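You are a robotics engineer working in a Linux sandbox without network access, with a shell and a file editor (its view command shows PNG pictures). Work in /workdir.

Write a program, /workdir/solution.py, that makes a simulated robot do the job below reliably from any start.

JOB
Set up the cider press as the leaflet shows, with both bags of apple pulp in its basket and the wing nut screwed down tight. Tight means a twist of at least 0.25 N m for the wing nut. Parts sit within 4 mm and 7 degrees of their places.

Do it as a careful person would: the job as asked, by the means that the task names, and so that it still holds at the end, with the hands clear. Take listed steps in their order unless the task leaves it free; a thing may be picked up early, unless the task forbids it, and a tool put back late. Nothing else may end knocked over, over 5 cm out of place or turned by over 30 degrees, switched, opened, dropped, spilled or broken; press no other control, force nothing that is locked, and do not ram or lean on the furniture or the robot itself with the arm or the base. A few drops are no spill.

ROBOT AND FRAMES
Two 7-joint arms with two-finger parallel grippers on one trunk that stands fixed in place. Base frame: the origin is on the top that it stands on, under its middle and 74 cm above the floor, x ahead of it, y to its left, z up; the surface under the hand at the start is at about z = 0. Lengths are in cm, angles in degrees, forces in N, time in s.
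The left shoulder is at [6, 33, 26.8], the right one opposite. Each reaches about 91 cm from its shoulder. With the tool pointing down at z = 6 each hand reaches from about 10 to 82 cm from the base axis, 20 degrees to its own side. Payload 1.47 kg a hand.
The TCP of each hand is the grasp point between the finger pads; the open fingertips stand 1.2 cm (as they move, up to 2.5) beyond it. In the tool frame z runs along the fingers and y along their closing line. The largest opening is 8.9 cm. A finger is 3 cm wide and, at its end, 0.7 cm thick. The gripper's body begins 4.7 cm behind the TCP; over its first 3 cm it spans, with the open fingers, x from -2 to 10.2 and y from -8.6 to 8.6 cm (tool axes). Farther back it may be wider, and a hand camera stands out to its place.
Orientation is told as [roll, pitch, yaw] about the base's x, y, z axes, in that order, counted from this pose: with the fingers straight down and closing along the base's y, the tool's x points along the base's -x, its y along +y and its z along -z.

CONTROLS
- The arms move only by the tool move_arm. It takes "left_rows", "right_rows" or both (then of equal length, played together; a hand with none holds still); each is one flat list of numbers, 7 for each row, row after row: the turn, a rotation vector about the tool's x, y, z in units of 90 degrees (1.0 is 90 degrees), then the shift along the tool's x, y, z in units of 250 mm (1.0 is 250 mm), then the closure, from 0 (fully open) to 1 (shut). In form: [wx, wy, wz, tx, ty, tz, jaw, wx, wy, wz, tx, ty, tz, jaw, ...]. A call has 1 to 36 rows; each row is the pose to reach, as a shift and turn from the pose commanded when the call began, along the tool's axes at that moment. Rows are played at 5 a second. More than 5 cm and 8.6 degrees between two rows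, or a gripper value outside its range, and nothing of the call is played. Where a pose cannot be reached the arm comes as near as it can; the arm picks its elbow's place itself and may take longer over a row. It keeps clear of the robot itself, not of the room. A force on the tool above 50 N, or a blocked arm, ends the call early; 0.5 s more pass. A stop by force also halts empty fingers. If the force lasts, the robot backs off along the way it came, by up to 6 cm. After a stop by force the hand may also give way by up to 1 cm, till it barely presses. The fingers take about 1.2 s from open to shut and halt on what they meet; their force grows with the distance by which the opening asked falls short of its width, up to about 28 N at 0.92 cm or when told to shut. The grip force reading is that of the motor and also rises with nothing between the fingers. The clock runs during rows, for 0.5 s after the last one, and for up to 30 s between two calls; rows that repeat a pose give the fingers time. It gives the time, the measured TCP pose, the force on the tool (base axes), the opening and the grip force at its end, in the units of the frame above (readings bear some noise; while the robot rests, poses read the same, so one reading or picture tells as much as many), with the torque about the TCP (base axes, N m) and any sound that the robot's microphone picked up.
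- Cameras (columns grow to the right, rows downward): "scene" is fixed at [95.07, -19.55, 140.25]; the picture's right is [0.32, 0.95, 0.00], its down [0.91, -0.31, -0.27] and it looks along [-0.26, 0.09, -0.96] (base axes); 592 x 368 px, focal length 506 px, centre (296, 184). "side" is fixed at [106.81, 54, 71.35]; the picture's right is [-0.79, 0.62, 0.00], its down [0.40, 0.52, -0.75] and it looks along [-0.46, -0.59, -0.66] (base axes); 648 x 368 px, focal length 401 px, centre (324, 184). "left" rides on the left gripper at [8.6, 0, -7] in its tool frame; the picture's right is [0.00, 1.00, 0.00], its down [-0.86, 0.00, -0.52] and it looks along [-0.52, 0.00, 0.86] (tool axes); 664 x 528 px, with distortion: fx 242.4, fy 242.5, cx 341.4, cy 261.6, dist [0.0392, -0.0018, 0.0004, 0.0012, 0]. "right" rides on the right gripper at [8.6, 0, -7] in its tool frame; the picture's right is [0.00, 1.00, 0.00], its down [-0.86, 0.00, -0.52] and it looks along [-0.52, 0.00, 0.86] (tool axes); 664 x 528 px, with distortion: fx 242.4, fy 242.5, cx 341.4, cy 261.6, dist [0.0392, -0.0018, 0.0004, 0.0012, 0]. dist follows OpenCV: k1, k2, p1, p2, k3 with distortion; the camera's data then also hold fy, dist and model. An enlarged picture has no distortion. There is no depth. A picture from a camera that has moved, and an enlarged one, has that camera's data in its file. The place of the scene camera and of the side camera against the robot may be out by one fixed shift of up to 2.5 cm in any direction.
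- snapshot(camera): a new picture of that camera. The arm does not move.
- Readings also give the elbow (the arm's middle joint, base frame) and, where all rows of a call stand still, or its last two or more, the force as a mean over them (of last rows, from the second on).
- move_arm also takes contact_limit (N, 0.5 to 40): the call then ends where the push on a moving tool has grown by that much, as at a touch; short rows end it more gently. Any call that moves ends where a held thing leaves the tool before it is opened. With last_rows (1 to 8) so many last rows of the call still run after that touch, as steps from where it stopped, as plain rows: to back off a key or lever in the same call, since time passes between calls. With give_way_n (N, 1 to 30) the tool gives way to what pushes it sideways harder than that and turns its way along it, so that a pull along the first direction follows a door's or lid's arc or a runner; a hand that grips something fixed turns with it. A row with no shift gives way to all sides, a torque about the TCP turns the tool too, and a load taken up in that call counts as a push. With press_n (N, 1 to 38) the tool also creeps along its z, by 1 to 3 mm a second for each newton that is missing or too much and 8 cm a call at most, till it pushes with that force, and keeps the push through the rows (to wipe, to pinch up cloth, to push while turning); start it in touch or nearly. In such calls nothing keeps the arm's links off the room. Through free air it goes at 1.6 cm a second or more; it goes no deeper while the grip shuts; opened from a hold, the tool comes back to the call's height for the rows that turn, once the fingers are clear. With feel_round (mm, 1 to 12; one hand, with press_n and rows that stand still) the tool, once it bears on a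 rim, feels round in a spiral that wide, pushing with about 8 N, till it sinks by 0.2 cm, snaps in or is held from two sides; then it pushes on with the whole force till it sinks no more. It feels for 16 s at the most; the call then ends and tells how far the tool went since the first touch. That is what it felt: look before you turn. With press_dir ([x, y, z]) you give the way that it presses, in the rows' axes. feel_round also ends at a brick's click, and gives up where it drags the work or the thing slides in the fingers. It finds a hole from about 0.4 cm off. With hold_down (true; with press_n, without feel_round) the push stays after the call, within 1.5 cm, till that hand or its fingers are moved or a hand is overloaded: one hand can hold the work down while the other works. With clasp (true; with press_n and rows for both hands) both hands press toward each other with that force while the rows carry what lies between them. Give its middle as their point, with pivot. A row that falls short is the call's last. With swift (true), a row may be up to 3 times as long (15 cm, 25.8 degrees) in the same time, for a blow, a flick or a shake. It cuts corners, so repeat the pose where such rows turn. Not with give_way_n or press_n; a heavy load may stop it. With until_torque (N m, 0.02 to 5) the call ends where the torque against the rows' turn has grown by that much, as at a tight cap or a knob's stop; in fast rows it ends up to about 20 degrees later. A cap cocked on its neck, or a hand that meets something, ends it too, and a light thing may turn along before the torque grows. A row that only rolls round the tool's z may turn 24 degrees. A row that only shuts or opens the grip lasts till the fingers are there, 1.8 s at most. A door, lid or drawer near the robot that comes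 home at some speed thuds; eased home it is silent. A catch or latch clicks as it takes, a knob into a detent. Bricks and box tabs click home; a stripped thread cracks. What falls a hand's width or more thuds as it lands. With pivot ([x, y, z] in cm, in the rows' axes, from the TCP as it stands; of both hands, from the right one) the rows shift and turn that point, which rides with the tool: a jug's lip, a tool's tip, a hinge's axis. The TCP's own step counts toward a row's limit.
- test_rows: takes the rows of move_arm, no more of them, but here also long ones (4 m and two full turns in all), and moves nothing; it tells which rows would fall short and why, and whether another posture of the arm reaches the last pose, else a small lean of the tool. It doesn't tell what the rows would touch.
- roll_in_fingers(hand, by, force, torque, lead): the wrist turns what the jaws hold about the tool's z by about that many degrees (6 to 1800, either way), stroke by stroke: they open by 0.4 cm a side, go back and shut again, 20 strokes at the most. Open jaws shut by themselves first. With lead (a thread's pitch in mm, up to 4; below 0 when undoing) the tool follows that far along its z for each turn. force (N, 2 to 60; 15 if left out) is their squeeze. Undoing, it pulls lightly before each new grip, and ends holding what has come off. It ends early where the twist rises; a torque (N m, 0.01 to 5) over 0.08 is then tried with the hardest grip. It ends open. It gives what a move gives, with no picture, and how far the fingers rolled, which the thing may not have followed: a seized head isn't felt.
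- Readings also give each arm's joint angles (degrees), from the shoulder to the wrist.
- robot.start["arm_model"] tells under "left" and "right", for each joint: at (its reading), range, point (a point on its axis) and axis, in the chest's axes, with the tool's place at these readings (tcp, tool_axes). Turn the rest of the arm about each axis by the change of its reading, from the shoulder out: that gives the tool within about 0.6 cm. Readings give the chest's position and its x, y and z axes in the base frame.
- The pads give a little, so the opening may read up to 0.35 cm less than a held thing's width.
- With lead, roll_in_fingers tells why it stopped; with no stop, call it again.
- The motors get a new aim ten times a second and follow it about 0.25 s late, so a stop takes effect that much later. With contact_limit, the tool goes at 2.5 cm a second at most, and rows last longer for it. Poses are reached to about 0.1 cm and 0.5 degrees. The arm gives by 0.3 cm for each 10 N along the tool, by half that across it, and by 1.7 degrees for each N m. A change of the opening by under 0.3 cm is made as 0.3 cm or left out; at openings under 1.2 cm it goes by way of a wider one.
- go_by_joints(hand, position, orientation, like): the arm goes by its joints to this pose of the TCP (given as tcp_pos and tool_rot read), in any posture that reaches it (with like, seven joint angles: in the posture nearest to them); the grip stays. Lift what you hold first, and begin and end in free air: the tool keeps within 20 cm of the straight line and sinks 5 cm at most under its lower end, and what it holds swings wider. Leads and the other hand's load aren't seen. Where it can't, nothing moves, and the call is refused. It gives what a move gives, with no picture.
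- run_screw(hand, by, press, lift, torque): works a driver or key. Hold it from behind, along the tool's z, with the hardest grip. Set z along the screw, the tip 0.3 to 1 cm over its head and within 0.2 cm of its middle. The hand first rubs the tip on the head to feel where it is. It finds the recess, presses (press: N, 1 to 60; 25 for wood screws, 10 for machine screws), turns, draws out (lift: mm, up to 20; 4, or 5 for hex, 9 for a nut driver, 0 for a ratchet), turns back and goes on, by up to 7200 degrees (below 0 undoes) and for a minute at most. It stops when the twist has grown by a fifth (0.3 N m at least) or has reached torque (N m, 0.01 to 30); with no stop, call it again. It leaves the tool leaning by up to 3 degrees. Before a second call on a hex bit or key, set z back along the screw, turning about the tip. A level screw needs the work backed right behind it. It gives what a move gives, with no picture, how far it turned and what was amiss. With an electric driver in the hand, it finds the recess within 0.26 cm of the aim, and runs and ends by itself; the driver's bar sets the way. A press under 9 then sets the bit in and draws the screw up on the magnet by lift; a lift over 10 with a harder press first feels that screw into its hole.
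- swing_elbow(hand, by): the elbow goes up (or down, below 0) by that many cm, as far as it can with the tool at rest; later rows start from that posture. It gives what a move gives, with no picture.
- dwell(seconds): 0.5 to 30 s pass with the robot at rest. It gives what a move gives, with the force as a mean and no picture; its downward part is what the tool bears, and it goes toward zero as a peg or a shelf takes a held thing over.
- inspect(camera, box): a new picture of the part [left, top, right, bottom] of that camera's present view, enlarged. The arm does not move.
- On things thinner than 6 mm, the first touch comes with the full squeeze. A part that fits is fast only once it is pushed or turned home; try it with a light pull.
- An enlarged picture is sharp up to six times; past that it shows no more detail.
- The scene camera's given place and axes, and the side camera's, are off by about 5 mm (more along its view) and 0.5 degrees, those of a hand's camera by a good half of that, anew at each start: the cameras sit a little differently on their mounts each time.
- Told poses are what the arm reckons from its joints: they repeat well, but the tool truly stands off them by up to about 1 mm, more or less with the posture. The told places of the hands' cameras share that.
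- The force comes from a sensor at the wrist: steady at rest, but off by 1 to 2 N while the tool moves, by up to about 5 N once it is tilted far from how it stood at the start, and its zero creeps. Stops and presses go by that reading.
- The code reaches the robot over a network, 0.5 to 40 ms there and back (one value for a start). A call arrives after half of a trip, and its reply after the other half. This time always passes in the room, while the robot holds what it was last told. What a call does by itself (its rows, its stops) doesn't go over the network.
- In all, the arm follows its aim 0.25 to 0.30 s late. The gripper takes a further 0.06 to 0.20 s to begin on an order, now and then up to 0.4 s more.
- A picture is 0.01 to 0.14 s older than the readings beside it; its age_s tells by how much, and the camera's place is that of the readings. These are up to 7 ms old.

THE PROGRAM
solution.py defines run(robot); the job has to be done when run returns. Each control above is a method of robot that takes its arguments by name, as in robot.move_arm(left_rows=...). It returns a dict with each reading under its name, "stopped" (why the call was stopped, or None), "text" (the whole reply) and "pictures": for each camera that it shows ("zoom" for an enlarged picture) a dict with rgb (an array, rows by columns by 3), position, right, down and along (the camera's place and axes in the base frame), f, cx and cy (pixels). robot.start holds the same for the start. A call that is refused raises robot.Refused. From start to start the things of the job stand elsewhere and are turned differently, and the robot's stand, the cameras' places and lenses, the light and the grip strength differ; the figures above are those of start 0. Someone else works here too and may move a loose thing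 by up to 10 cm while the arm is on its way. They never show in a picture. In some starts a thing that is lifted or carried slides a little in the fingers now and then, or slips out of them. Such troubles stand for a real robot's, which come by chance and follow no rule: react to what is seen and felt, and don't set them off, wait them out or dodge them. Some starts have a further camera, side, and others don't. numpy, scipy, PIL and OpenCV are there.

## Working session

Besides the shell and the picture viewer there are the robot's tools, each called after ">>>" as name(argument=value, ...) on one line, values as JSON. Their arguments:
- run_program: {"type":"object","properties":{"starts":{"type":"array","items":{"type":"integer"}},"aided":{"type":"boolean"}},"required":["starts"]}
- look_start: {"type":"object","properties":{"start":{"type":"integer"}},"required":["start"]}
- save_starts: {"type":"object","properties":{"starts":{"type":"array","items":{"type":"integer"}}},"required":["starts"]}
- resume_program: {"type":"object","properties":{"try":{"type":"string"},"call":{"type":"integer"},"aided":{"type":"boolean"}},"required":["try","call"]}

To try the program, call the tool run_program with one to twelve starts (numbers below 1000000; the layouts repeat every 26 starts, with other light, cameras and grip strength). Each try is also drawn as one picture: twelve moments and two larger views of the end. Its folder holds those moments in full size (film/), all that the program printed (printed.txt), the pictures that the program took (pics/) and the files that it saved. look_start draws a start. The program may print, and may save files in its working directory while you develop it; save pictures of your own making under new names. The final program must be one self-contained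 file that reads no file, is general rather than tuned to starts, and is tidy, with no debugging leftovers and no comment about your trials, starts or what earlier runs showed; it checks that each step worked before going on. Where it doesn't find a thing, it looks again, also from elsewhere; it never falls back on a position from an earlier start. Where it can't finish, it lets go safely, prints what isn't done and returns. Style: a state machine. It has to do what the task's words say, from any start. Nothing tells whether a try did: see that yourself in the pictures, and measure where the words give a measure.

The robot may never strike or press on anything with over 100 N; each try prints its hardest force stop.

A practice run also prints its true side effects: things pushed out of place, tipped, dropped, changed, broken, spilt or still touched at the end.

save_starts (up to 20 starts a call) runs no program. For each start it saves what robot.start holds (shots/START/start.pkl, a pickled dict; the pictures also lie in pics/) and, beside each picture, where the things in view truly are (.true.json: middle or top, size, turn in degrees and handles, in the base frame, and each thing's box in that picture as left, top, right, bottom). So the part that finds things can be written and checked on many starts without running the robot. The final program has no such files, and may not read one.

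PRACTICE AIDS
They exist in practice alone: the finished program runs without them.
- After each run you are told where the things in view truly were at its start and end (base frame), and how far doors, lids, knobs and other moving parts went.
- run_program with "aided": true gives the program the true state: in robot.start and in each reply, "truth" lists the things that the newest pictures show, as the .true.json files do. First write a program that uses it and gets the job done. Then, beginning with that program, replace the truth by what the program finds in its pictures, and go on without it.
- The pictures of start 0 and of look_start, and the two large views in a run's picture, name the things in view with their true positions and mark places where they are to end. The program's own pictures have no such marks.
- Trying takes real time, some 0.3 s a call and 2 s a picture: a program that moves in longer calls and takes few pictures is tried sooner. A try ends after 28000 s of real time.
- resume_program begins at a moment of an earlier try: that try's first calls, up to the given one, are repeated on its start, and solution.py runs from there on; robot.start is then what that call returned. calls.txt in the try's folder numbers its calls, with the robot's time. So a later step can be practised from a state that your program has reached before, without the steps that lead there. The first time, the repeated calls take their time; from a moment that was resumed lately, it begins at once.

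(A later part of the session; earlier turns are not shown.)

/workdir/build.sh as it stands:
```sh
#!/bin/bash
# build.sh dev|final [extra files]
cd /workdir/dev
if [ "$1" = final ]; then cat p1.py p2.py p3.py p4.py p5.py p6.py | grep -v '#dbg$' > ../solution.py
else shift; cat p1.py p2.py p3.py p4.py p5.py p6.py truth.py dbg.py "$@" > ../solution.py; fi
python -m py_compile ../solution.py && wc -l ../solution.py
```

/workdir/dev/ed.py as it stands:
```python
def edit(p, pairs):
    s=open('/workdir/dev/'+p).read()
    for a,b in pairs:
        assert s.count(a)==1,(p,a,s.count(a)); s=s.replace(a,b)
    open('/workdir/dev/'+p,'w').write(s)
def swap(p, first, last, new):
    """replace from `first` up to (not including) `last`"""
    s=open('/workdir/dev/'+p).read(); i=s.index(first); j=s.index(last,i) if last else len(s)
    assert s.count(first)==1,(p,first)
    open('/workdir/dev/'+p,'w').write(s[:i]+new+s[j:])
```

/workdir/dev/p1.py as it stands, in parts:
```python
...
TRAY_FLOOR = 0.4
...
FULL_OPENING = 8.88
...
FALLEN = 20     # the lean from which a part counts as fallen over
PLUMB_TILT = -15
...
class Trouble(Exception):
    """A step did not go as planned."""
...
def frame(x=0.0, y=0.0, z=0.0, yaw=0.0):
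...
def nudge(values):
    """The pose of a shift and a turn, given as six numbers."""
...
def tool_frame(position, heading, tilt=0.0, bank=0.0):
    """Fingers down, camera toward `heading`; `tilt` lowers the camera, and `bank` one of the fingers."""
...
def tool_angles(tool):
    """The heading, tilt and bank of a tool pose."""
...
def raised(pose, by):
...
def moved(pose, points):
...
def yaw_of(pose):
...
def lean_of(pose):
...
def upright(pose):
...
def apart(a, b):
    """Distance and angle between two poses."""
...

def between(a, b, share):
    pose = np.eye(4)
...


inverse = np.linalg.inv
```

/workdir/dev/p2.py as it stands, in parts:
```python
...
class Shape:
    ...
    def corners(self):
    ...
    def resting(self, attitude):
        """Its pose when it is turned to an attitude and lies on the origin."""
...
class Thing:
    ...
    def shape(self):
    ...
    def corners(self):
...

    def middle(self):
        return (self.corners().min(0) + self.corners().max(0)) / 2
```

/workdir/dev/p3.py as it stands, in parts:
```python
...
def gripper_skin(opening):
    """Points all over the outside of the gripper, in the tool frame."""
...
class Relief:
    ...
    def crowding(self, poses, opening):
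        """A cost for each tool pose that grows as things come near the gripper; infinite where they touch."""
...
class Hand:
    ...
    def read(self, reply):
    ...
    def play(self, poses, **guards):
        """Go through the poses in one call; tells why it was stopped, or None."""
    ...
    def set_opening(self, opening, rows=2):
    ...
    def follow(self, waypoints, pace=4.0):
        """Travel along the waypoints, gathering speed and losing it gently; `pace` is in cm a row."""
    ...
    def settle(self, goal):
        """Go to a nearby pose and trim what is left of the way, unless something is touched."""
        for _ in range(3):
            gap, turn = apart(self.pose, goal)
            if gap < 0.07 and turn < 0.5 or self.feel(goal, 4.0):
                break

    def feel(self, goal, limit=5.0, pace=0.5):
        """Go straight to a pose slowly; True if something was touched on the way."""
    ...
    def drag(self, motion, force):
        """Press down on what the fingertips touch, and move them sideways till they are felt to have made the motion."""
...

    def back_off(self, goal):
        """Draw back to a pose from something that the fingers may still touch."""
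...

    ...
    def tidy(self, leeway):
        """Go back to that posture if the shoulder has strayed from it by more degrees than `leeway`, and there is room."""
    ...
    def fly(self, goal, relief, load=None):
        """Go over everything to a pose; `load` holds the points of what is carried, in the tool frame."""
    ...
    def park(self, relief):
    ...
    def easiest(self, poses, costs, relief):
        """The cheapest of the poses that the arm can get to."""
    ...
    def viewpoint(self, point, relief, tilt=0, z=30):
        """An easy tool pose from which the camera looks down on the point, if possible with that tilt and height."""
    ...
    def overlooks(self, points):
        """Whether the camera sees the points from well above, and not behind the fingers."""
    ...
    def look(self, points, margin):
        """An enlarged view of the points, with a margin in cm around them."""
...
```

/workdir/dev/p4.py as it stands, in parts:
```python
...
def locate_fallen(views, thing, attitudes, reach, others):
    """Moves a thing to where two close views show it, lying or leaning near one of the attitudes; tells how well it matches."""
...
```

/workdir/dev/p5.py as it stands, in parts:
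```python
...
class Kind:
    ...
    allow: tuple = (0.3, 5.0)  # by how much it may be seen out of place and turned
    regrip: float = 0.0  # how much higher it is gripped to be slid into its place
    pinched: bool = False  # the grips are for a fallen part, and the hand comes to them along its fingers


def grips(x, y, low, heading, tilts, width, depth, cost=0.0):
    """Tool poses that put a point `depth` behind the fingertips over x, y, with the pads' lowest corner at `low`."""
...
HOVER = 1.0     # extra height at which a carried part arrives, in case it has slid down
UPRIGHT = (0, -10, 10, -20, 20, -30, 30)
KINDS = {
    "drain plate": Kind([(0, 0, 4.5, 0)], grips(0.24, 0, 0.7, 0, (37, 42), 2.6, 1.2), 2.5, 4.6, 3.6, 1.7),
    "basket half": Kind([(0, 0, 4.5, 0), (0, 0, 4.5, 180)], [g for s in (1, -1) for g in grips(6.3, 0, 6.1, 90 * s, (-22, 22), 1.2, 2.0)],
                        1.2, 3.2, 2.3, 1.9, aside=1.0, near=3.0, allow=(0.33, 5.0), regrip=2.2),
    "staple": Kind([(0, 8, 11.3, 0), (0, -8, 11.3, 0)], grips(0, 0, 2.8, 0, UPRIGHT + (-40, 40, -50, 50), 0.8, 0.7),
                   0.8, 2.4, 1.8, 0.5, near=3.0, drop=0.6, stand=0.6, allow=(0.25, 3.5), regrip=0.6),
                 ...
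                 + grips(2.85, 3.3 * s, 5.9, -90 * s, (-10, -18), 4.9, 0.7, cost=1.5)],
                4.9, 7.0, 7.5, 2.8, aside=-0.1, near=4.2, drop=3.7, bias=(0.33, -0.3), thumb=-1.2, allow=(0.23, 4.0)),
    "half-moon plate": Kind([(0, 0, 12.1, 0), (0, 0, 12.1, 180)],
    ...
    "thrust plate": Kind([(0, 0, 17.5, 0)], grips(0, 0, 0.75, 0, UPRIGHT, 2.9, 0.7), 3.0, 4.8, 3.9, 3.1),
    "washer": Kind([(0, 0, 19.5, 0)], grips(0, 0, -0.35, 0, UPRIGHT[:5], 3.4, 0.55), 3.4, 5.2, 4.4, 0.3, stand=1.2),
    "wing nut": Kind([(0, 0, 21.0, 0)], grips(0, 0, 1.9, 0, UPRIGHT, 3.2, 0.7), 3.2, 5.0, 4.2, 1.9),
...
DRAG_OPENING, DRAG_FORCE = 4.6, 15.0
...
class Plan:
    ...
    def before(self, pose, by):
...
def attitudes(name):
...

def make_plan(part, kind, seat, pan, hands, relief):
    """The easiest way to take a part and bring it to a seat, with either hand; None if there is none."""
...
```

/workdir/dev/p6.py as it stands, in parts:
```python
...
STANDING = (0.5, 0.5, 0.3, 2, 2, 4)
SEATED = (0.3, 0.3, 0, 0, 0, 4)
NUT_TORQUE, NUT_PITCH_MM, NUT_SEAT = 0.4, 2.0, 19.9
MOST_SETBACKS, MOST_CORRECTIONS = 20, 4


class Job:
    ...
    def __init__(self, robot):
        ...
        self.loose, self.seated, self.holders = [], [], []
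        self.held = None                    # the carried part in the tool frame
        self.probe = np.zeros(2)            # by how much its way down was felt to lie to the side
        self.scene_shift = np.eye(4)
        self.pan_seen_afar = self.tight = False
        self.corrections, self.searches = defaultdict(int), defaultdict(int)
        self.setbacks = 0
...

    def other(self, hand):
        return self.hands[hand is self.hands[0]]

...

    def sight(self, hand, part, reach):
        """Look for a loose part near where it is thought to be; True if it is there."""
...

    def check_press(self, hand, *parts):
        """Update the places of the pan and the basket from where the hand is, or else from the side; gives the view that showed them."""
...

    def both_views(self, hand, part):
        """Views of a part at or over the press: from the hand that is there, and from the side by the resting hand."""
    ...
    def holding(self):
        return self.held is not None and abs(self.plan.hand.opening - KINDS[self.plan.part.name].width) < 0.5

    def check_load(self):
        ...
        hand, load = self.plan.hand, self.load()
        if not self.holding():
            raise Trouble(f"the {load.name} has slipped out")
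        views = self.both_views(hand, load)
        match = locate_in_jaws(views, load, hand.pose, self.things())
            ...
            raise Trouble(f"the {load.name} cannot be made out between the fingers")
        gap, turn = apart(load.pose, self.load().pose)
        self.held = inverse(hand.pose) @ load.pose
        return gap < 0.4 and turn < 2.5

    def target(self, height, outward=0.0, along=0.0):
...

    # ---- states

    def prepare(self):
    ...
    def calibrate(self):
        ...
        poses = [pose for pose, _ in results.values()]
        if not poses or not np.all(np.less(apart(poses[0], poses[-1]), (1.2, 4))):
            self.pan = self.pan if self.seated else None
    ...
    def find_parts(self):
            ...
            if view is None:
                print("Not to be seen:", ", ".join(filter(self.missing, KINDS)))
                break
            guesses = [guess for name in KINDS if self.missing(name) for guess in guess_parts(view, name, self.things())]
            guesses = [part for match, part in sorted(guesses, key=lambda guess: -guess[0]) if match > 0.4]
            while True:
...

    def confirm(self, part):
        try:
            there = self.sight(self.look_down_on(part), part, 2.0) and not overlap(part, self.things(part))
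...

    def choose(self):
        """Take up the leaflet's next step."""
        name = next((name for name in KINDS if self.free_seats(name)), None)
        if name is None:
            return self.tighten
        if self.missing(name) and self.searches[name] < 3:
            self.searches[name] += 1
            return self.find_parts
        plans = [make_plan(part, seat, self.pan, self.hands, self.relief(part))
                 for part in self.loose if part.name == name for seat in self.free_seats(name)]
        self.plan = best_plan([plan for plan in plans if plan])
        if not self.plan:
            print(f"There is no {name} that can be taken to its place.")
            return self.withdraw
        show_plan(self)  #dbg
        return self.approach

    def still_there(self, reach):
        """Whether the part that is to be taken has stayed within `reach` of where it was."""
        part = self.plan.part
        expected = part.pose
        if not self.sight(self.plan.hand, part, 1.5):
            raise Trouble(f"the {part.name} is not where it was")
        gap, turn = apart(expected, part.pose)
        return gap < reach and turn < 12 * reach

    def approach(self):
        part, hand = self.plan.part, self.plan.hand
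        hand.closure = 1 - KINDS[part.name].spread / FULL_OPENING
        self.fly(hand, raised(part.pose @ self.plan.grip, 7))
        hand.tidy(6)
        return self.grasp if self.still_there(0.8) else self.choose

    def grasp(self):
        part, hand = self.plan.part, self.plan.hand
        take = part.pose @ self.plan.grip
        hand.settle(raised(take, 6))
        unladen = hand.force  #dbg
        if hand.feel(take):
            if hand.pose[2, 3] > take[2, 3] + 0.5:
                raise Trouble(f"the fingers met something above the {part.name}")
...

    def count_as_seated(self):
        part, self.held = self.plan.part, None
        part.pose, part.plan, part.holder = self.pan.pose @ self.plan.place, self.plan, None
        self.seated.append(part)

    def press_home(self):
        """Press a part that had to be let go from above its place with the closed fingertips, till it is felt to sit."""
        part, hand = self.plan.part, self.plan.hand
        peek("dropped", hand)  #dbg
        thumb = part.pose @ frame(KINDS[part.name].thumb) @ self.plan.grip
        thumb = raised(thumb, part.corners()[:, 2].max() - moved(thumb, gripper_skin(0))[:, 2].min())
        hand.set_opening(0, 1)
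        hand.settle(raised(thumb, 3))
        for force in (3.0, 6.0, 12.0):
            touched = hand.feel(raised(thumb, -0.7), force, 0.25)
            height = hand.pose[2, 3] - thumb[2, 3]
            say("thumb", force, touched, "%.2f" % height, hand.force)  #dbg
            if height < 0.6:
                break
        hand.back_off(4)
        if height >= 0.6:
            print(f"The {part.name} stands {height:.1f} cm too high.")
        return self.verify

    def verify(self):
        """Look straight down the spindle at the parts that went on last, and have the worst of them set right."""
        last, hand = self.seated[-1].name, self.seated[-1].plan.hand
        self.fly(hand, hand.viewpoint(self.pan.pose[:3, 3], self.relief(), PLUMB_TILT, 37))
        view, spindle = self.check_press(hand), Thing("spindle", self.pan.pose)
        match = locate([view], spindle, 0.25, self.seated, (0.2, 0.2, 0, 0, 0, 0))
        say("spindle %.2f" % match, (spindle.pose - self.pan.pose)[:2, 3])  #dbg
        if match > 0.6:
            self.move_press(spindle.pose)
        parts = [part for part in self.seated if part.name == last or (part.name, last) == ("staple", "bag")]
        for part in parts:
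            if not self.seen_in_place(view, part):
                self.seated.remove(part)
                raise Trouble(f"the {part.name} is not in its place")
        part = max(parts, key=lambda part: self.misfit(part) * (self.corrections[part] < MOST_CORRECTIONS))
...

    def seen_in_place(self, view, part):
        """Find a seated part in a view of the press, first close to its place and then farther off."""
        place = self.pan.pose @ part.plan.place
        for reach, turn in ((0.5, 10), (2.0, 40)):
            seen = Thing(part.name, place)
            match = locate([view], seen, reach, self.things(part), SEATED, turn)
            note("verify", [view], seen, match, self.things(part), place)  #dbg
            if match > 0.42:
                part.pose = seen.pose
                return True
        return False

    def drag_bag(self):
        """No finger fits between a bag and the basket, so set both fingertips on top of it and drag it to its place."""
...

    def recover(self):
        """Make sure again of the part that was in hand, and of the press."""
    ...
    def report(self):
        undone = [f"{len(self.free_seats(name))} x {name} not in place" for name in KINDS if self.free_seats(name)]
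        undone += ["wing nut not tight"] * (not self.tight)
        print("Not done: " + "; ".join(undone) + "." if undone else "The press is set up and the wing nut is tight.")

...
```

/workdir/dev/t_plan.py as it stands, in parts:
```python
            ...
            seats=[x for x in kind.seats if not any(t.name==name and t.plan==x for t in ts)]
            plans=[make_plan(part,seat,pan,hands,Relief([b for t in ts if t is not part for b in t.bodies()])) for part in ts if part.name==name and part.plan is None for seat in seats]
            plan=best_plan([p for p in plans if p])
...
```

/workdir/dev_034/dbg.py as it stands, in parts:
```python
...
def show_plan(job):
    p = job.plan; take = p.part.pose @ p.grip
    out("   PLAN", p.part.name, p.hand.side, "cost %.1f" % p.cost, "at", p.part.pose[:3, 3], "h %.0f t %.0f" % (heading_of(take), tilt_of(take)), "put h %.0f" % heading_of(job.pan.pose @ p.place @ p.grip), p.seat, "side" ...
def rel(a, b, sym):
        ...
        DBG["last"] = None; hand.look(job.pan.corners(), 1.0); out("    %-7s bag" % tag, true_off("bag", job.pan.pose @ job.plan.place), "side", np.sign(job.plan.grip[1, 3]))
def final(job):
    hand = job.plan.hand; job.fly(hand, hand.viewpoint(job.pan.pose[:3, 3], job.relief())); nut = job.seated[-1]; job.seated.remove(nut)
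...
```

```bash
cd /workdir && cp -r dev dev_pre6 && cat > /tmp/e.py <<'EOF'
exec(open('dev/ed.py').read())
edit('p5.py',[
("    regrip: float = 0.0  # how much higher it is gripped to be slid into its place\n",
 "    regrip: float = 0.0  # how much higher it is gripped to be slid into its place\n    corrections: int = 2  # how often that is tried\n"),
("thumb=-1.2, allow=(0.23, 4.0)),","thumb=-1.2, allow=(0.23, 4.0), corrections=4),"),
('grips(0, 0, -0.35, 0, UPRIGHT[:5], 3.4, 0.55), 3.4, 5.2, 4.4, 0.3, stand=1.2),',
 'grips(0, 0, -0.35, 0, UPRIGHT[:5], 3.4, 0.55) + grips(0, 0, 0.08, 0, (0,), 3.4, 0.55, cost=8),\n                   3.4, 5.2, 4.4, 0.3, stand=1.2),'),
("def make_plan(part, kind, seat, pan, hands, relief):","def make_plan(part, kind, seat, pan, hands, relief):"),
])
edit('p2.py',[("    def middle(self):","    def fallen(self):\n        return lean_of(self.pose) > FALLEN\n\n    def middle(self):")])
edit('p1.py',[("def between(a, b, share):","def close_to(a, b, gap, turn):\n    return bool(np.all(np.less(apart(a, b), (gap, turn))))\n\n\ndef between(a, b, share):")])
edit('p3.py',[("""            gap, turn = apart(self.pose, goal)
            if gap < 0.07 and turn < 0.5 or self.feel(goal, 4.0):""","""            if close_to(self.pose, goal, 0.07, 0.5) or self.feel(goal, 4.0):""")])
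edit('p6.py',[
("""SEATED = (0.3, 0.3, 0, 0, 0, 4)
NUT_TORQUE, NUT_PITCH_MM, NUT_SEAT = 0.4, 2.0, 19.9
MOST_SETBACKS, MOST_CORRECTIONS = 20, 4
""","""IN_HOLDER = (0.5, 0.5, 0.1, 0, 0, 4)
AT_REST = (0.15, 0.15, 0.15, 1, 1, 1)
SEATED = (0.3, 0.3, 0, 0, 0, 4)
NUT_TORQUE, NUT_PITCH_MM, NUT_LEAST_RUN = 0.4, 2.0, 0.7
MOST_SETBACKS, MOST_SEARCHES, MOST_SET_DOWNS = 20, 2, 4
"""),
("""        self.held = None                    # the carried part in the tool frame
""","""        self.vacated = []                   # spots on the table that parts were taken from
        self.upset = set()                  # kinds of parts that may have fallen over
        self.held = None                    # the carried part in the tool frame
        self.unladen = 0.0                  # the upward force reading before it was taken
"""),
("self.corrections, self.searches = defaultdict(int), defaultdict(int)","self.corrections, self.searches, self.set_downs = (defaultdict(int) for _ in range(3))"),
("""    def other(self, hand):
""","""    def hover(self, hand, pose, by):
        \"\"\"Bring a hand to rest at a height over a pose.\"\"\"
        if not close_to(hand.pose, raised(pose, by), 5, 3):
            self.fly(hand, raised(pose, by + 2))
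        hand.settle(raised(pose, by))

    def other(self, hand):
"""),
])
swap('p6.py','    def sight(self, hand, part, reach):','    def check_press(','''    def around(self, part):
        return self.things(part) + [holder for holder in self.holders if holder is not part.holder]

    def sight(self, hand, part, reach):
        """Look for a loose part near where it is thought to be; tells how well it matches."""
        sought = Thing(part.name + " with holder" * bool(part.holder), part.pose)
        leeway, turn = (AT_REST, 0) if part.fallen() else (IN_HOLDER if part.holder else STANDING, 10)
        view = hand.look(sought.corners(), reach + 1)
        match = locate([view], sought, reach, self.around(part), leeway, turn)
        note("sight", [view], sought, match, self.things(part), part.pose)  #dbg
        if match > 0.5:
            part.pose = sought.pose if lean_of(sought.pose) > 2.5 else upright(sought.pose)
            if part.holder:
                part.holder.pose = part.pose
        return match

    def examine(self, part, to_beat):
        """Look from two sides for a part that may have fallen over; tells how well it matches."""
        hand, sought, views = self.nearest(part), Thing(part.name, part.pose), []
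        size = np.ptp(part.corners(), axis=0).max()
        reach = 1.5 if part.fallen() else 3 + size / 4
        for tilt in (0, -30):
            self.fly(hand, hand.viewpoint(part.middle(), self.relief(), tilt, 18 + size))
            views.append(hand.look(part.middle()[None], size / 2 + reach))
        match = locate_fallen(views, sought, [np.eye(4)] + attitudes(part.name), reach, self.things(part) + self.holders)
        note("examine", views, sought, match, self.things(part) + self.holders, part.pose)  #dbg
        if match > to_beat:
            part.pose, part.holder = sought.pose, None
        return match

    def nearest(self, thing):
        return min(self.hands, key=lambda hand: np.linalg.norm(hand.chain.shoulder - thing.pose[:3, 3]))

    def look_down_on(self, thing):
        """Bring the camera of the nearest hand over a thing, unless it already has a good view; gives that hand."""
        hand = self.nearest(thing)
        if not hand.overlooks(thing.corners()):
            self.fly(hand, hand.viewpoint(thing.corners().mean(0), self.relief()))
        return hand

    def confirm(self, part):
        """Make sure of a loose part from close by, or else forget it."""
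        match = 0.0
        with suppress(OutOfReach):
            if not part.fallen():
                match = self.sight(self.look_down_on(part), part, 2.0)
            if part.name in self.upset and match < (0.6 if part.holder else 0.7):
                match = max(match, self.examine(part, match))
        if match <= 0.5 or overlap(part, self.things(part)):
            self.loose.remove(part)
        elif part.holder and part.holder not in self.holders:
            self.holders.append(part.holder)

    def still_there(self, reach):
        """Whether the part that is to be taken has stayed within `reach` of where it was."""
        part, expected = self.plan.part, self.plan.part.pose
        if self.sight(self.plan.hand, part, 1.5) <= (0.35 if part.fallen() else 0.5):
            raise Trouble(f"the {part.name} is not where it was")
        return close_to(expected, part.pose, reach, 12 * reach)

''')
edit('p6.py',[
("abs(self.plan.hand.opening - KINDS[self.plan.part.name].width) < 0.5\n","""abs(self.plan.hand.opening - self.plan.kind.width) < 0.5

    def check_grip(self):
        if not self.holding():
            raise Trouble(f"the {self.plan.part.name} has slipped out")

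    def caught(self):
        \"\"\"Whether the hand bears more than the part that it has lifted.\"\"\"
        self.check_grip()
        say("weight", self.plan.part.name, "%.1f" % (self.unladen - self.plan.hand.force[2]))  #dbg
        return self.unladen - self.plan.hand.force[2] > self.plan.kind.weight + 1.5
"""),
("""        if not self.holding():
            raise Trouble(f"the {load.name} has slipped out")
""","""        self.check_grip()
"""),
("""        gap, turn = apart(load.pose, self.load().pose)
        self.held = inverse(hand.pose) @ load.pose
        return gap < 0.4 and turn < 2.5
""","""        steady = close_to(load.pose, self.load().pose, 0.4, 2.5)
        self.held = inverse(hand.pose) @ load.pose
        return steady
"""),
("""            if not self.holding():
                raise Trouble(f"the {self.plan.part.name} has slipped out")
            say("lower""","""            self.check_grip()
            say("lower"""),
("not np.all(np.less(apart(poses[0], poses[-1]), (1.2, 4)))","not close_to(poses[0], poses[-1], 1.2, 4)"),
("""                print("Not to be seen:", ", ".join(filter(self.missing, KINDS)))
                break
            guesses = [guess for name in KINDS if self.missing(name) for guess in guess_parts(view, name, self.things())]
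""","""                for name in filter(self.missing, KINDS):
                    print(f"A {name} is not to be seen.")
                    self.searches[name] += 1
                    self.upset.add(name)
                break
            guesses = [guess for name in filter(self.missing, KINDS) for guess in guess_parts(view, name, self.things(), name in self.upset)]
"""),
("""    # ---- states
""","""    def count_as_seated(self):
        plan, part, kind, self.held = self.plan, self.plan.part, KINDS[self.plan.part.name], None
        if plan.kind.pinched:
            part.pose = raised(self.pan.pose @ plan.place, kind.drop)
            self.plan = make_plan(part, kind, plan.seat, self.pan, self.hands, self.relief()) or plan
        part.pose, part.plan, part.holder = self.pan.pose @ self.plan.place, self.plan, None
        self.seated.append(part)

    def let_go(self, pose):
        \"\"\"Lower the carried part till it stands on the table, about at a pose, and open the fingers.\"\"\"
        plan, hand = self.plan, self.plan.hand
        hand.feel(raised(pose @ inverse(self.held), -0.8), 4.0, 0.25)
        hand.set_opening(plan.kind.spread, 3)
        plan.part.pose, self.held = pose, None
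        self.loose.append(plan.part)
        hand.back_off(plan.before(hand.pose, 5))

    def clear_hands(self):
        \"\"\"Put back what is carried, take note of what was lost, and bring both hands to rest.\"\"\"
        if self.holding():
            self.hover(self.plan.hand, self.plan.part.pose @ inverse(self.held), 3)
            self.let_go(self.plan.part.pose)
        elif self.held is not None:
            plan, part, load = self.plan, self.plan.part, self.load()
            plan.hand.set_opening(min(FULL_OPENING, max(plan.hand.opening + 1.0, plan.kind.release)), 3)
            self.upset.add(part.name)
            if plan.seat and np.linalg.norm((self.target(0) - plan.hand.pose)[:2, 3]) < 2:
                self.count_as_seated()
            else:
                if np.linalg.norm((load.pose - part.pose)[:2, 3]) > 1.5:
                    part.pose, part.holder = frame(*load.pose[:2, 3], TRAY_FLOOR, yaw_of(load.pose)), None
                self.loose.append(part)
                self.held = None
        for hand in self.hands:
            hand.park(self.relief())

    # ---- states
"""),
])
s=open('dev/p6.py').read()
i=s.index("    def confirm(self, part):\n        try:"); j=s.index("    def recover(self):")
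new='''    def choose(self):
        """Take up the leaflet's next step."""
        name = next((name for name in KINDS if self.free_seats(name)), None)
        if name is None:
            return self.tighten
        if self.missing(name) and self.searches[name] < MOST_SEARCHES:
            return self.find_parts
        plans, fallen = [], []
        for part in (part for part in self.loose if part.name == name):
            relief = self.relief(part)
            if part.fallen() and not KINDS[name].stand:
                fallen.append(part)
                continue
            for kind in ways_to_pinch(part, self.hands, relief) if part.fallen() else [KINDS[name]]:
                plans += filter(None, (make_plan(part, kind, seat, self.pan, self.hands, relief) for seat in self.free_seats(name)))
        self.plan = best_plan(plans)
        for part in fallen if self.set_downs[name] < MOST_SET_DOWNS else ():
            self.plan = self.plan or plan_standing_up(part, self.hands, self.vacated + [part.middle()[:2]], self.relief(part))
        if not self.plan:
            print(f"There is no {name} that can be taken to its place.")
            return self.withdraw
        show_plan(self)  #dbg
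        return self.approach

    def approach(self):
        plan, hand = self.plan, self.plan.hand
        hand.closure = 1 - plan.kind.spread / FULL_OPENING
        self.fly(hand, plan.before(plan.part.pose @ plan.grip, 7))
        hand.tidy(6)
        return self.grasp if self.still_there(0.8) else self.choose

    def grasp(self):
        plan, part, hand = self.plan, self.plan.part, self.plan.hand
        take = part.pose @ plan.grip
        hand.settle(plan.before(take, 6))
        self.unladen = hand.force[2]
        if hand.feel(take):
            if apart(hand.pose, take)[0] > 0.55:
                hand.back_off(plan.before(take, 6))
                raise Trouble(f"the fingers met something above the {part.name}")
            hand.follow([raised(hand.pose, 0.15)], 0.5)
        if not self.still_there(0.6):
            hand.follow([plan.before(hand.pose, 7)], 2)
            return self.choose
        hand.set_opening(0, 1)
        self.held, self.probe = inverse(plan.grip), np.zeros(2)
        self.loose.remove(part)
        say("width", hand.opening)  #dbg
        if not self.holding():
            raise Trouble(f"the fingers missed the {part.name}")
        hand.follow([raised(hand.pose, 4)], 2)
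        sabotage(self)  #dbg
        if self.caught() and not part.fallen():
            return self.work_free
        if not part.fallen() and not part.holder:
            self.vacated.append(part.middle()[:2])
        return self.carry if plan.seat else self.set_down

    def work_free(self):
        """The part is jammed in something that would come along: tip it about its foot, each way in turn, and lift it clear."""
        plan, part, hand = self.plan, self.plan.part, self.plan.hand
        take, sole = part.pose @ plan.grip, part.shape.corners[part.shape.corners[:, 2] < 1]
        for way in (-45, 45, -90, 90, 180):
            hand.feel(take)
            foot = part.pose @ frame(yaw=way) @ frame(moved(frame(yaw=-way), sole)[:, 0].max())
            hand.play([foot @ nudge([0, 0, 0, 0, tip, 0]) @ inverse(foot) @ take for tip in np.arange(2.5, 21, 2.5)], contact_limit=15)
            hand.follow([raised(hand.pose, 2)], 2)
            hand.follow([raised(take, 3)], 2)
            if not self.caught():
                spots = self.vacated or [part.middle()[:2]]
                self.plan = plan_setting_down(plan, part.shape.resting(np.eye(4)), spots, self.relief()) or plan
                return self.carry if self.plan.seat else self.set_down
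        self.let_go(part.pose)
        print(f"The {part.name} is stuck.")
        return self.withdraw

    def set_down(self):
        """Stand the carried part on a free spot, to be taken afresh from there."""
        plan, part = self.plan, self.plan.part
        self.set_downs[part.name] += 1
        self.upset.add(part.name)
        self.hover(plan.hand, plan.place @ plan.grip, 3)
        self.check_grip()
        self.let_go(plan.place)
        part.pose, part.holder = frame(*part.pose[:2, 3], TRAY_FLOOR, yaw_of(part.pose)), None
        self.confirm(part)
        return self.choose

    def carry(self):
        name, hand, aside = self.plan.part.name, self.plan.hand, self.plan.kind.aside
        self.fly(hand, self.target(entry_height(name) + HOVER, aside))
        self.check_press(hand, self.load())
        for _ in range(3):
            steady = self.check_load()
            hand.settle(self.target(entry_height(name), aside))
            if steady:
                return self.place
        raise Trouble(f"the {name} does not keep still between the fingers")

    def place(self):
        plan, hand, kind = self.plan, self.plan.hand, self.plan.kind
        entry = entry_height(plan.part.name)
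        if entry - 2.2 > kind.near:
            self.lower(entry - 2.2, entry - 2.0, kind.aside)
            self.lower(kind.near, kind.near + 0.3, kind.aside, pace=0.5)
            self.check_load()
        sunk = (hand.pose @ inverse(plan.grip) - self.load().pose)[2, 3]
        self.lower(max(-0.5, kind.drop - sunk) if kind.drop else -0.5, kind.drop + kind.slack, *kind.bias)
        peek("release", hand)  #dbg
        falls = kind.drop or self.height_left() > 0.4
        hand.set_opening(kind.release, 3)
        self.count_as_seated()
        hand.back_off(plan.before(hand.pose, 3))
        return self.press_home if falls and not self.plan.kind.pinched else self.verify

    def press_home(self):
        """Press a part that had to be let go from above its place with the closed fingertips, till it is felt to sit."""
        part, hand = self.plan.part, self.plan.hand
        peek("dropped", hand)  #dbg
        thumb = part.pose @ frame(self.plan.kind.thumb) @ self.plan.grip
        thumb = raised(thumb, part.corners()[:, 2].max() - moved(thumb, gripper_skin(0))[:, 2].min())
        hand.set_opening(0, 1)
        self.hover(hand, thumb, 3)
        for force in (3.0, 6.0, 12.0):
            touched = hand.feel(raised(thumb, -0.7), force, 0.25)  #dbg
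            hand.feel(raised(thumb, -0.7), force, 0.25)  #final
            height = hand.pose[2, 3] - thumb[2, 3]
            say("thumb", force, touched, "%.2f" % height, hand.force)  #dbg
            if height < 0.6:
                break
        hand.back_off(raised(hand.pose, 4))
        if height >= 0.6:
            print(f"The {part.name} stands {height:.1f} cm too high.")
        return self.verify

    def verify(self):
        """Look straight down the spindle at the parts that went on last, and have the worst of them set right."""
        last, hand = self.seated[-1].name, self.seated[-1].plan.hand
        self.fly(hand, hand.viewpoint(self.pan.pose[:3, 3], self.relief(), PLUMB_TILT, 37))
        view, spindle = self.check_press(hand), Thing("spindle", self.pan.pose)
        match = locate([view], spindle, 0.25, self.seated, (0.2, 0.2, 0, 0, 0, 0))
        say("spindle %.2f" % match, (spindle.pose - self.pan.pose)[:2, 3])  #dbg
        if match > 0.6:
            self.move_press(spindle.pose)
        parts = [part for part in self.seated if part.name == last or (part.name, last) == ("staple", "bag")]
        for part in parts:
            if not self.seen_in_place(view, part):
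                self.seated.remove(part)
                self.upset.add(part.name)
                raise Trouble(f"the {part.name} is not in its place")
        parts += self.basket() if last in ("staple", "bag") else []
        parts = [part for part in parts if self.misfit(part) > 1 and self.corrections[part] < part.plan.kind.corrections]
        if not parts:
            return self.choose
        self.plan = max(parts, key=self.misfit).plan
        self.corrections[self.plan.part] += 1
        say("FIX", self.plan.part.name, "%.2f" % self.misfit(self.plan.part))  #dbg
        return self.drag_bag if self.plan.part.name == "bag" else self.slide

    def drag_bag(self):
        """No finger fits between a bag and the basket, so set both fingertips on top of it and drag it to its place."""
        bag, hand = self.plan.part, self.plan.hand
        costs, poses = map(np.array, zip(*DRAG_POSES))
        poses = bag.pose @ poses
        room = self.relief(*(part for part in self.seated if part.name == "bag")).crowding(poses, DRAG_OPENING)
        hand.closure = 1 - DRAG_OPENING / FULL_OPENING
        pose = hand.easiest(poses, costs + np.minimum(room, 20), self.relief())
        self.hover(hand, pose, 3)
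        if not hand.feel(raised(pose, -0.7), 4.0, 0.25) or hand.pose[2, 3] > pose[2, 3] + 1.8:
            raise Trouble("the fingertips do not find the top of the bag")
        hand.drag(between(bag.pose, self.pan.pose @ self.plan.place, 1.15) @ inverse(bag.pose), DRAG_FORCE)
        hand.back_off(raised(hand.pose, 4))
        return self.verify

    def slide(self):
        """Close the jaws on a seated part, which turns it straight, and slide it to its place."""
        plan, part, hand, kind = self.plan, self.plan.part, self.plan.hand, self.plan.kind
        goal = raised(self.pan.pose @ plan.place @ plan.grip, kind.regrip)
        shift = frame(*(part.pose @ plan.grip - goal)[:2, 3])
        relief, poses = self.relief(part), np.array([shift @ goal, goal])
        opening = next((width for width in (kind.spread, kind.release) if np.isfinite(relief.crowding(poses, width)).all()), None)
        if opening is None or kind.pinched:
            self.corrections[part] = kind.corrections
            return self.verify
        hand.closure = 1 - opening / FULL_OPENING
        self.hover(hand, shift @ goal, 4)
        if not hand.feel(shift @ goal, 4.0) or hand.pose[2, 3] < goal[2, 3] + 0.3:
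            hand.set_opening(0, 1)
            hand.feel(inverse(shift) @ hand.pose, 12.0, 0.15)
            hand.set_opening(kind.release, 3)
        hand.back_off(raised(hand.pose, 4))
        return self.verify

    def tighten(self):
        """Run the nut down till the twist rises. If that comes too soon, the nut may sit askew: undo it and begin again."""
        nut = self.seated[-1]
        hand, kind = nut.plan.hand, KINDS[nut.name]
        pose = tool_frame([*self.pan.pose[:2, 3], nut.pose[2, 3] + kind.grips[0][1][2, 3] + 0.2], yaw_of(nut.pose @ nut.plan.grip))
        for attempt in range(3):
            hand.closure = 1 - kind.spread / FULL_OPENING
            self.hover(hand, pose, 3)
            if hand.feel(pose):
                raise Trouble("the fingers met something above the wing nut")
            stuck = any(hand.roll(1800, NUT_PITCH_MM, NUT_TORQUE) for _ in range(4))
            run_down = pose[2, 3] - hand.pose[2, 3]
            say("stuck", stuck, "run down %.2f" % run_down)  #dbg
            self.tight = stuck and run_down > NUT_LEAST_RUN
            if stuck and not self.tight and attempt < 2:
                hand.roll(-min(1800, 360 + 3600 * max(0, run_down) / NUT_PITCH_MM), -NUT_PITCH_MM, 2 * NUT_TORQUE)
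            hand.set_opening(kind.spread, 2)
            hand.follow([raised(hand.pose, 4)], 1.5)
            if self.tight or not stuck:
                break
        final(self)  #dbg
        return self.withdraw

'''
s=s[:i]+new+s[j:]
s=s.replace('''            touched = hand.feel(raised(thumb, -0.7), force, 0.25)  #dbg
            hand.feel(raised(thumb, -0.7), force, 0.25)  #final
''','''            hand.feel(raised(thumb, -0.7), force, 0.25)
''').replace('say("thumb", force, touched, ','say("thumb", force, ')
s=s.replace('''    def both_views(self, hand, part):''','''    def seen_in_place(self, view, part):
        """Find a seated part in a view of the press, first close to its place and then farther off."""
        place = self.pan.pose @ part.plan.place
        for reach, turn in ((0.5, 10), (2.0, 40)):
            seen = Thing(part.name, place)
            match = locate([view], seen, reach, self.things(part), SEATED, turn)
            note("verify", [view], seen, match, self.things(part), place)  #dbg
            if match > 0.42:
                part.pose = seen.pose
                return True
        return False

    def both_views(self, hand, part):''')
s=s.replace('''        undone += ["wing nut not tight"] * (not self.tight)
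''','''        undone += [f"a {part.name} may be out of place" for part in self.seated if self.misfit(part) > 2]
        undone += ["wing nut not tight"] * (not self.tight)
''')
open('dev/p6.py','w').write(s)
edit('p3.py',[('''    def back_off(self, goal):''','''    def roll(self, by, lead, torque):
        """Turn a nut between the fingers; True if the twist rose to the torque."""
        reply = self.read(self.robot.roll_in_fingers(hand=self.side, by=by, force=15, torque=torque, lead=lead))
        say(reply["stopped"], reply["fingers rolled"])  #dbg
        return "rose to the torque" in (reply["stopped"] or "")

    def back_off(self, goal):''')])
edit('dbg.py',[('''"h %.0f t %.0f" % (heading_of(take), tilt_of(take)), "put h %.0f" % heading_of(job.pan.pose @ p.place @ p.grip), p.seat,''',
 '''"take", tool_angles(take), "put", tool_angles((job.pan.pose if p.seat else np.eye(4)) @ p.place @ p.grip), p.seat or (p.place[:3, 3], lean_of(p.place)), "w", p.kind.width,'''),
("def final(job):","def sabotage(job): pass\ndef final(job):")])
edit('t_plan.py',[("make_plan(part,seat,","make_plan(part,kind,seat,")])
EOF
python /tmp/e.py && ./build.sh dev && python -m pyflakes solution.py 2>&1 | head; grep -n "heading_of\|tilt_of" solution.py; grep -h -B1 -A3 "rose to the torque" runs/034_start81/dbg.txt | head -20; cat runs/034_start81/printed.txt
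```

```text
2043 ../solution.py
python3.13: No module named pyflakes
      None 900.0 [-0.14  0.04 -0.97] [-0.1  0.7 -0.6]
      the twist at the wrist rose to the torque asked for 185.0 [-0.14  0.03 -1.09] [-0.3  0.2 -0.3]
      line up [ 0.1  -0.16 -0.03]
    final   wing nut        m 0.00 | err  0.09  0.04  1.10 y 34.4 tilt 0/0
[965 s, call 514, cpu 144] withdraw
The press is set up and the wing nut is tight.
```

```bash
cd /workdir && cat > /tmp/e.py <<'EOF'
exec(open('dev/ed.py').read())
edit('p6.py',[("""            hand.set_opening(kind.release, 3)
        hand.back_off(raised(hand.pose, 4))
        return self.verify
""","""            hand.set_opening(kind.release, 3)
            part.pose = self.pan.pose @ plan.place
        hand.back_off(raised(hand.pose, 4))
        return self.verify
""")])
EOF
python /tmp/e.py && ./build.sh dev && cat > dev/names.py <<'EOF'
import ast,sys,builtins,re,collections
src=open('/workdir/solution.py').read(); t=ast.parse(src)
defs=set(dir(builtins)); uses=collections.Counter(); declared=[]
for n in ast.walk(t):
    if isinstance(n,(ast.FunctionDef,ast.ClassDef)): defs.add(n.name); declared.append(n.name)
    elif isinstance(n,ast.Name):
        if isinstance(n.ctx,ast.Load): uses[n.id]+=1
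        else: defs.add(n.id)
    elif isinstance(n,ast.Attribute): uses['.'+n.attr]+=isinstance(n.ctx,ast.Load)
    elif isinstance(n,ast.arg): defs.add(n.arg)
    elif isinstance(n,ast.alias): defs.add((n.asname or n.name).split('.')[0]); declared.append((n.asname or n.name).split('.')[0])
    elif isinstance(n,ast.ExceptHandler) and n.name: defs.add(n.name)
for n in t.body:
    if isinstance(n,ast.Assign): declared+=[x.id for x in ast.walk(n) if isinstance(x,ast.Name) and isinstance(x.ctx,ast.Store)]
print("undefined:",[u for u in uses if u[0]!='.' and u not in defs])
print("unused:",[d for d in declared if not uses[d] and not uses['.'+d] and not d.startswith('__')])
for f in ast.walk(t):
    if isinstance(f,ast.FunctionDef):
        st={x.id for x in ast.walk(f) if isinstance(x,ast.Name) and isinstance(x.ctx,ast.Store)}|{a.arg for a in f.args.args}
        ld={x.id for x in ast.walk(f) if isinstance(x,ast.Name) and isinstance(x.ctx,ast.Load)}
        if st-ld-{'_','self'}: print("unused in",f.name,st-ld-{'_','self'})
print("longest line",max(map(len,src.split('\n'))))
EOF
./build.sh final && python dev/names.py; ./build.sh dev
```

```text
2044 ../solution.py
1931 ../solution.py
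undefined: []
unused: []
longest line 154
2044 ../solution.py
```

>>> run_program(starts=[87,115,104,106], aided=true)

```text
start 87: the program ran to its end; ended at 1053 s after 570 calls; force stops 0; side effects: none; picture: runs/039_start87/film.png
truly, at the start (base frame, cm): press pan middle [52.4, -14.2, 11.1], turned 90.0 degrees; drain plate middle [45.9, -33.0, 1.6], turned 88.0 degrees; basket half middle [38.3, -54.9, 5.5], turned -27.0 degrees; lock staple middle [65.5, -53.1, 2.7], turned 88.0 degrees; apple pulp bag middle [43.0, 6.3, 3.9], turned 89.0 degrees; half-moon plate middle [42.6, 22.3, 1.8], turned 89.0 degrees; press block middle [61.8, -36.5, 1.7], turned 88.0 degrees; basket half middle [54.9, -49.0, 5.4], turned 88.0 degrees; lock staple middle [65.7, -46.1, 2.7], turned 88.0 degrees; apple pulp bag middle [52.5, 6.2, 3.9], turned 89.0 degrees; half-moon plate middle [51.6, 22.2, 1.8], turned 89.0 degrees; press block middle [62.0, -30.5, 1.7], turned 88.0 degrees; thrust plate middle [63.2, 4.6, 1.4], turned 89.0 degrees; brass washer middle [63.3, 13.6, 1.4], turned 89.0 degrees; wing nut middle [63.1, 23.6, 2.0], turned 89.0 degrees; press leaflet middle [20.7, -0.5, 13.3], turned 78.0 degrees
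truly, at the end (base frame, cm): press pan middle [52.4, -14.2, 11.1], turned 90.0 degrees; drain plate middle [51.8, -14.1, 5.7], turned 88.0 degrees; basket half middle [55.3, -14.3, 9.5], turned -91.0 degrees; lock staple middle [51.7, -22.2, 13.4], turned 89.0 degrees; apple pulp bag middle [48.8, -14.1, 8.6], turned 88.0 degrees; half-moon plate middle [48.9, -14.2, 13.5], turned 89.0 degrees; press block middle [51.8, -11.8, 16.2], turned 90.0 degrees; basket half middle [48.3, -14.3, 9.5], turned 90.0 degrees; lock staple middle [51.9, -6.3, 13.4], turned 90.0 degrees; apple pulp bag middle [54.8, -14.3, 8.6], turned -91.0 degrees; half-moon plate middle [54.9, -14.3, 13.5], turned -90.0 degrees; press block middle [51.8, -16.7, 16.2], turned 90.0 degrees; thrust plate middle [51.9, -14.3, 18.5], turned 89.0 degrees; brass washer middle [51.8, -14.3, 19.7], turned 90.0 degrees; wing nut middle [51.9, -14.2, 21.5], turned 57.0 degrees
The press is set up and the wing nut is tight.

start 115: the program ran to its end; ended at 1244 s after 682 calls; force stops 0; side effects: none; picture: runs/039_start115/film.png
truly, at the start (base frame, cm): press pan middle [46.3, -0.4, 11.1], turned 135.0 degrees; drain plate middle [55.9, -21.2, 1.6], turned 128.0 degrees; basket half middle [64.7, -34.3, 5.4], turned 128.0 degrees; lock staple middle [83.8, -24.4, 2.7], turned 128.0 degrees; apple pulp bag middle [26.6, 8.2, 3.9], turned 135.0 degrees; half-moon plate middle [14.9, 19.1, 1.8], turned 135.0 degrees; press block middle [70.5, -13.9, 1.7], turned 128.0 degrees; basket half middle [73.0, -27.9, 5.4], turned 128.0 degrees; lock staple middle [79.6, -18.8, 2.7], turned 128.0 degrees; apple pulp bag middle [33.3, 14.9, 3.9], turned 135.0 degrees;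 half-moon plate middle [21.2, 25.5, 1.8], turned 135.0 degrees; press block middle [66.8, -9.1, 1.7], turned 128.0 degrees; thrust plate middle [43.7, 20.1, 1.4], turned 100.0 degrees; brass washer middle [35.6, 27.8, 1.4], turned 135.0 degrees; wing nut middle [28.3, 34.7, 2.0], turned 135.0 degrees; press leaflet middle [19.8, -23.5, 13.3], turned 133.0 degrees
truly, at the end (base frame, cm): press pan middle [46.3, -0.4, 11.1], turned 135.0 degrees; drain plate middle [46.0, -0.6, 5.7], turned 116.0 degrees; basket half middle [43.5, -3.0, 9.5], turned 133.0 degrees; lock staple middle [51.6, -6.4, 13.4], turned 135.0 degrees; apple pulp bag middle [44.0, -2.6, 8.6], turned 136.0 degrees; half-moon plate middle [48.0, 1.4, 13.5], turned -45.0 degrees; press block middle [44.3, 1.0, 16.2], turned 135.0 degrees; basket half middle [48.5, 1.8, 9.5], turned -47.0 degrees; lock staple middle [40.6, 5.3, 13.4], turned 138.0 degrees; apple pulp bag middle [48.1, 1.3, 8.6], turned -45.0 degrees; half-moon plate middle [44.1, -2.8, 13.5], turned 135.0 degrees; press block middle [47.7, -2.3, 16.2], turned 135.0 degrees; thrust plate middle [45.9, -0.8, 18.5], turned 115.0 degrees; brass washer middle [45.9, -0.7, 19.7], turned 151.0 degrees; wing nut middle [46.0, -0.7, 21.5], turned 41.0 degrees
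The press is set up and the wing nut is tight.

start 104: the program ran to its end; ended at 1049 s after 575 calls; force stops 0; side effects: none; picture: runs/039_start104/film.png
truly, at the start (base frame, cm): press pan middle [53.6, -3.4, 11.1], turned 91.0 degrees; drain plate middle [43.9, -22.6, 1.6], turned 85.0 degrees; basket half middle [41.7, -38.2, 5.4], turned 85.0 degrees; lock staple middle [62.5, -43.7, 2.7], turned 85.0 degrees; apple pulp bag middle [44.6, 17.0, 3.9], turned 90.0 degrees; half-moon plate middle [44.1, 33.0, 1.8], turned 90.0 degrees; press block middle [59.7, -26.9, 1.7], turned 85.0 degrees; basket half middle [52.2, -39.0, 5.4], turned 85.0 degrees; lock staple middle [63.1, -36.7, 2.7], turned 85.0 degrees; apple pulp bag middle [54.1, 17.0, 3.9], turned 90.0 degrees; half-moon plate middle [57.2, 31.8, 1.8], turned -79.0 degrees; press block middle [60.1, -20.9, 1.7], turned 85.0 degrees; thrust plate middle [63.8, 14.4, 1.4], turned 8.0 degrees; brass washer middle [64.8, 24.5, 1.4], turned 90.0 degrees; wing nut middle [64.5, 34.5, 2.0], turned 90.0 degrees; press leaflet middle [19.5, 3.8, 13.3], turned 92.0 degrees
truly, at the end (base frame, cm): press pan middle [53.6, -3.4, 11.1], turned 91.0 degrees; drain plate middle [53.2, -3.5, 5.7], turned 90.0 degrees; basket half middle [56.7, -3.2, 9.5], turned -88.0 degrees; lock staple middle [53.3, -11.3, 13.4], turned 91.0 degrees; apple pulp bag middle [56.0, -3.4, 8.6], turned -89.0 degrees; half-moon plate middle [50.3, -3.4, 13.5], turned 91.0 degrees; press block middle [53.0, -1.0, 16.2], turned 91.0 degrees; basket half middle [49.6, -3.3, 9.5], turned 91.0 degrees; lock staple middle [53.0, 4.7, 13.4], turned 93.0 degrees; apple pulp bag middle [50.1,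 -3.4, 8.6], turned 88.0 degrees; half-moon plate middle [56.2, -3.3, 13.5], turned -89.0 degrees; press block middle [53.2, -5.8, 16.2], turned 91.0 degrees; thrust plate middle [53.2, -3.5, 18.5], turned 10.0 degrees; brass washer middle [53.2, -3.4, 19.7], turned 91.0 degrees; wing nut middle [53.1, -3.4, 21.5], turned -4.0 degrees
Setback in 'approach': the basket half is not where it was.
Setback in 'grasp': the basket half is not where it was.
Setback in 'grasp': the left arm was stopped: stopped in row 4 (left hand): the held thing left the tool; the commanded pose is now the measured one.
The press is set up and the wing nut is tight.

start 106: the program ran to its end; ended at 1104 s after 573 calls; force stops 0; side effects: none; picture: runs/039_start106/film.png
truly, at the start (base frame, cm): press pan middle [52.5, 12.3, 11.1], turned 91.0 degrees; drain plate middle [46.6, -6.7, 1.6], turned 173.0 degrees; basket half middle [45.4, -23.4, 5.4], turned 92.0 degrees; lock staple middle [66.7, -26.4, 2.7], turned 92.0 degrees; apple pulp bag middle [45.1, 31.6, 3.9], turned 92.0 degrees; half-moon plate middle [44.1, 47.6, 1.8], turned 92.0 degrees; press block middle [61.9, -10.0, 1.7], turned 92.0 degrees; basket half middle [55.9, -23.0, 5.4], turned 92.0 degrees; lock staple middle [66.5, -19.4, 2.7], turned 92.0 degrees; apple pulp bag middle [54.6, 31.9, 3.9], turned 92.0 degrees; half-moon plate middle [53.1, 47.8, 1.8], turned 92.0 degrees; press block middle [61.7, -4.0, 1.7], turned 92.0 degrees; thrust plate middle [65.3, 30.7, 1.4], turned 92.0 degrees; brass washer middle [65.1, 39.7, 1.4], turned 92.0 degrees; wing nut middle [64.5, 49.7, 2.0], turned 92.0 degrees; press leaflet middle [19.8, 2.0, 13.3], turned 80.0 degrees
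truly, at the end (base frame, cm): press pan middle [52.5, 12.3, 11.1], turned 91.0 degrees; drain plate middle [52.0, 12.4, 5.7], turned 175.0 degrees; basket half middle [48.5, 12.2, 9.5], turned 92.0 degrees; lock staple middle [52.3, 4.3, 13.4], turned 91.0 degrees; apple pulp bag middle [48.9, 12.3, 8.6], turned 90.0 degrees; half-moon plate middle [49.1, 12.2, 13.5], turned 91.0 degrees; press block middle [52.0, 14.7, 16.2], turned 91.0 degrees; basket half middle [55.6, 12.4, 9.5], turned -88.0 degrees; lock staple middle [51.7, 20.3, 13.4], turned 91.0 degrees; apple pulp bag middle [54.7, 12.4, 8.6], turned -89.0 degrees; half-moon plate middle [54.8, 12.1, 13.5], turned -90.0 degrees; press block middle [52.1, 9.9, 16.2], turned 91.0 degrees; thrust plate middle [52.0, 12.2, 18.5], turned 93.0 degrees; brass washer middle [52.0, 12.2, 19.7], turned 91.0 degrees; wing nut middle [52.0, 12.3, 21.5], turned 4.0 degrees
The press is set up and the wing nut is tight.
```

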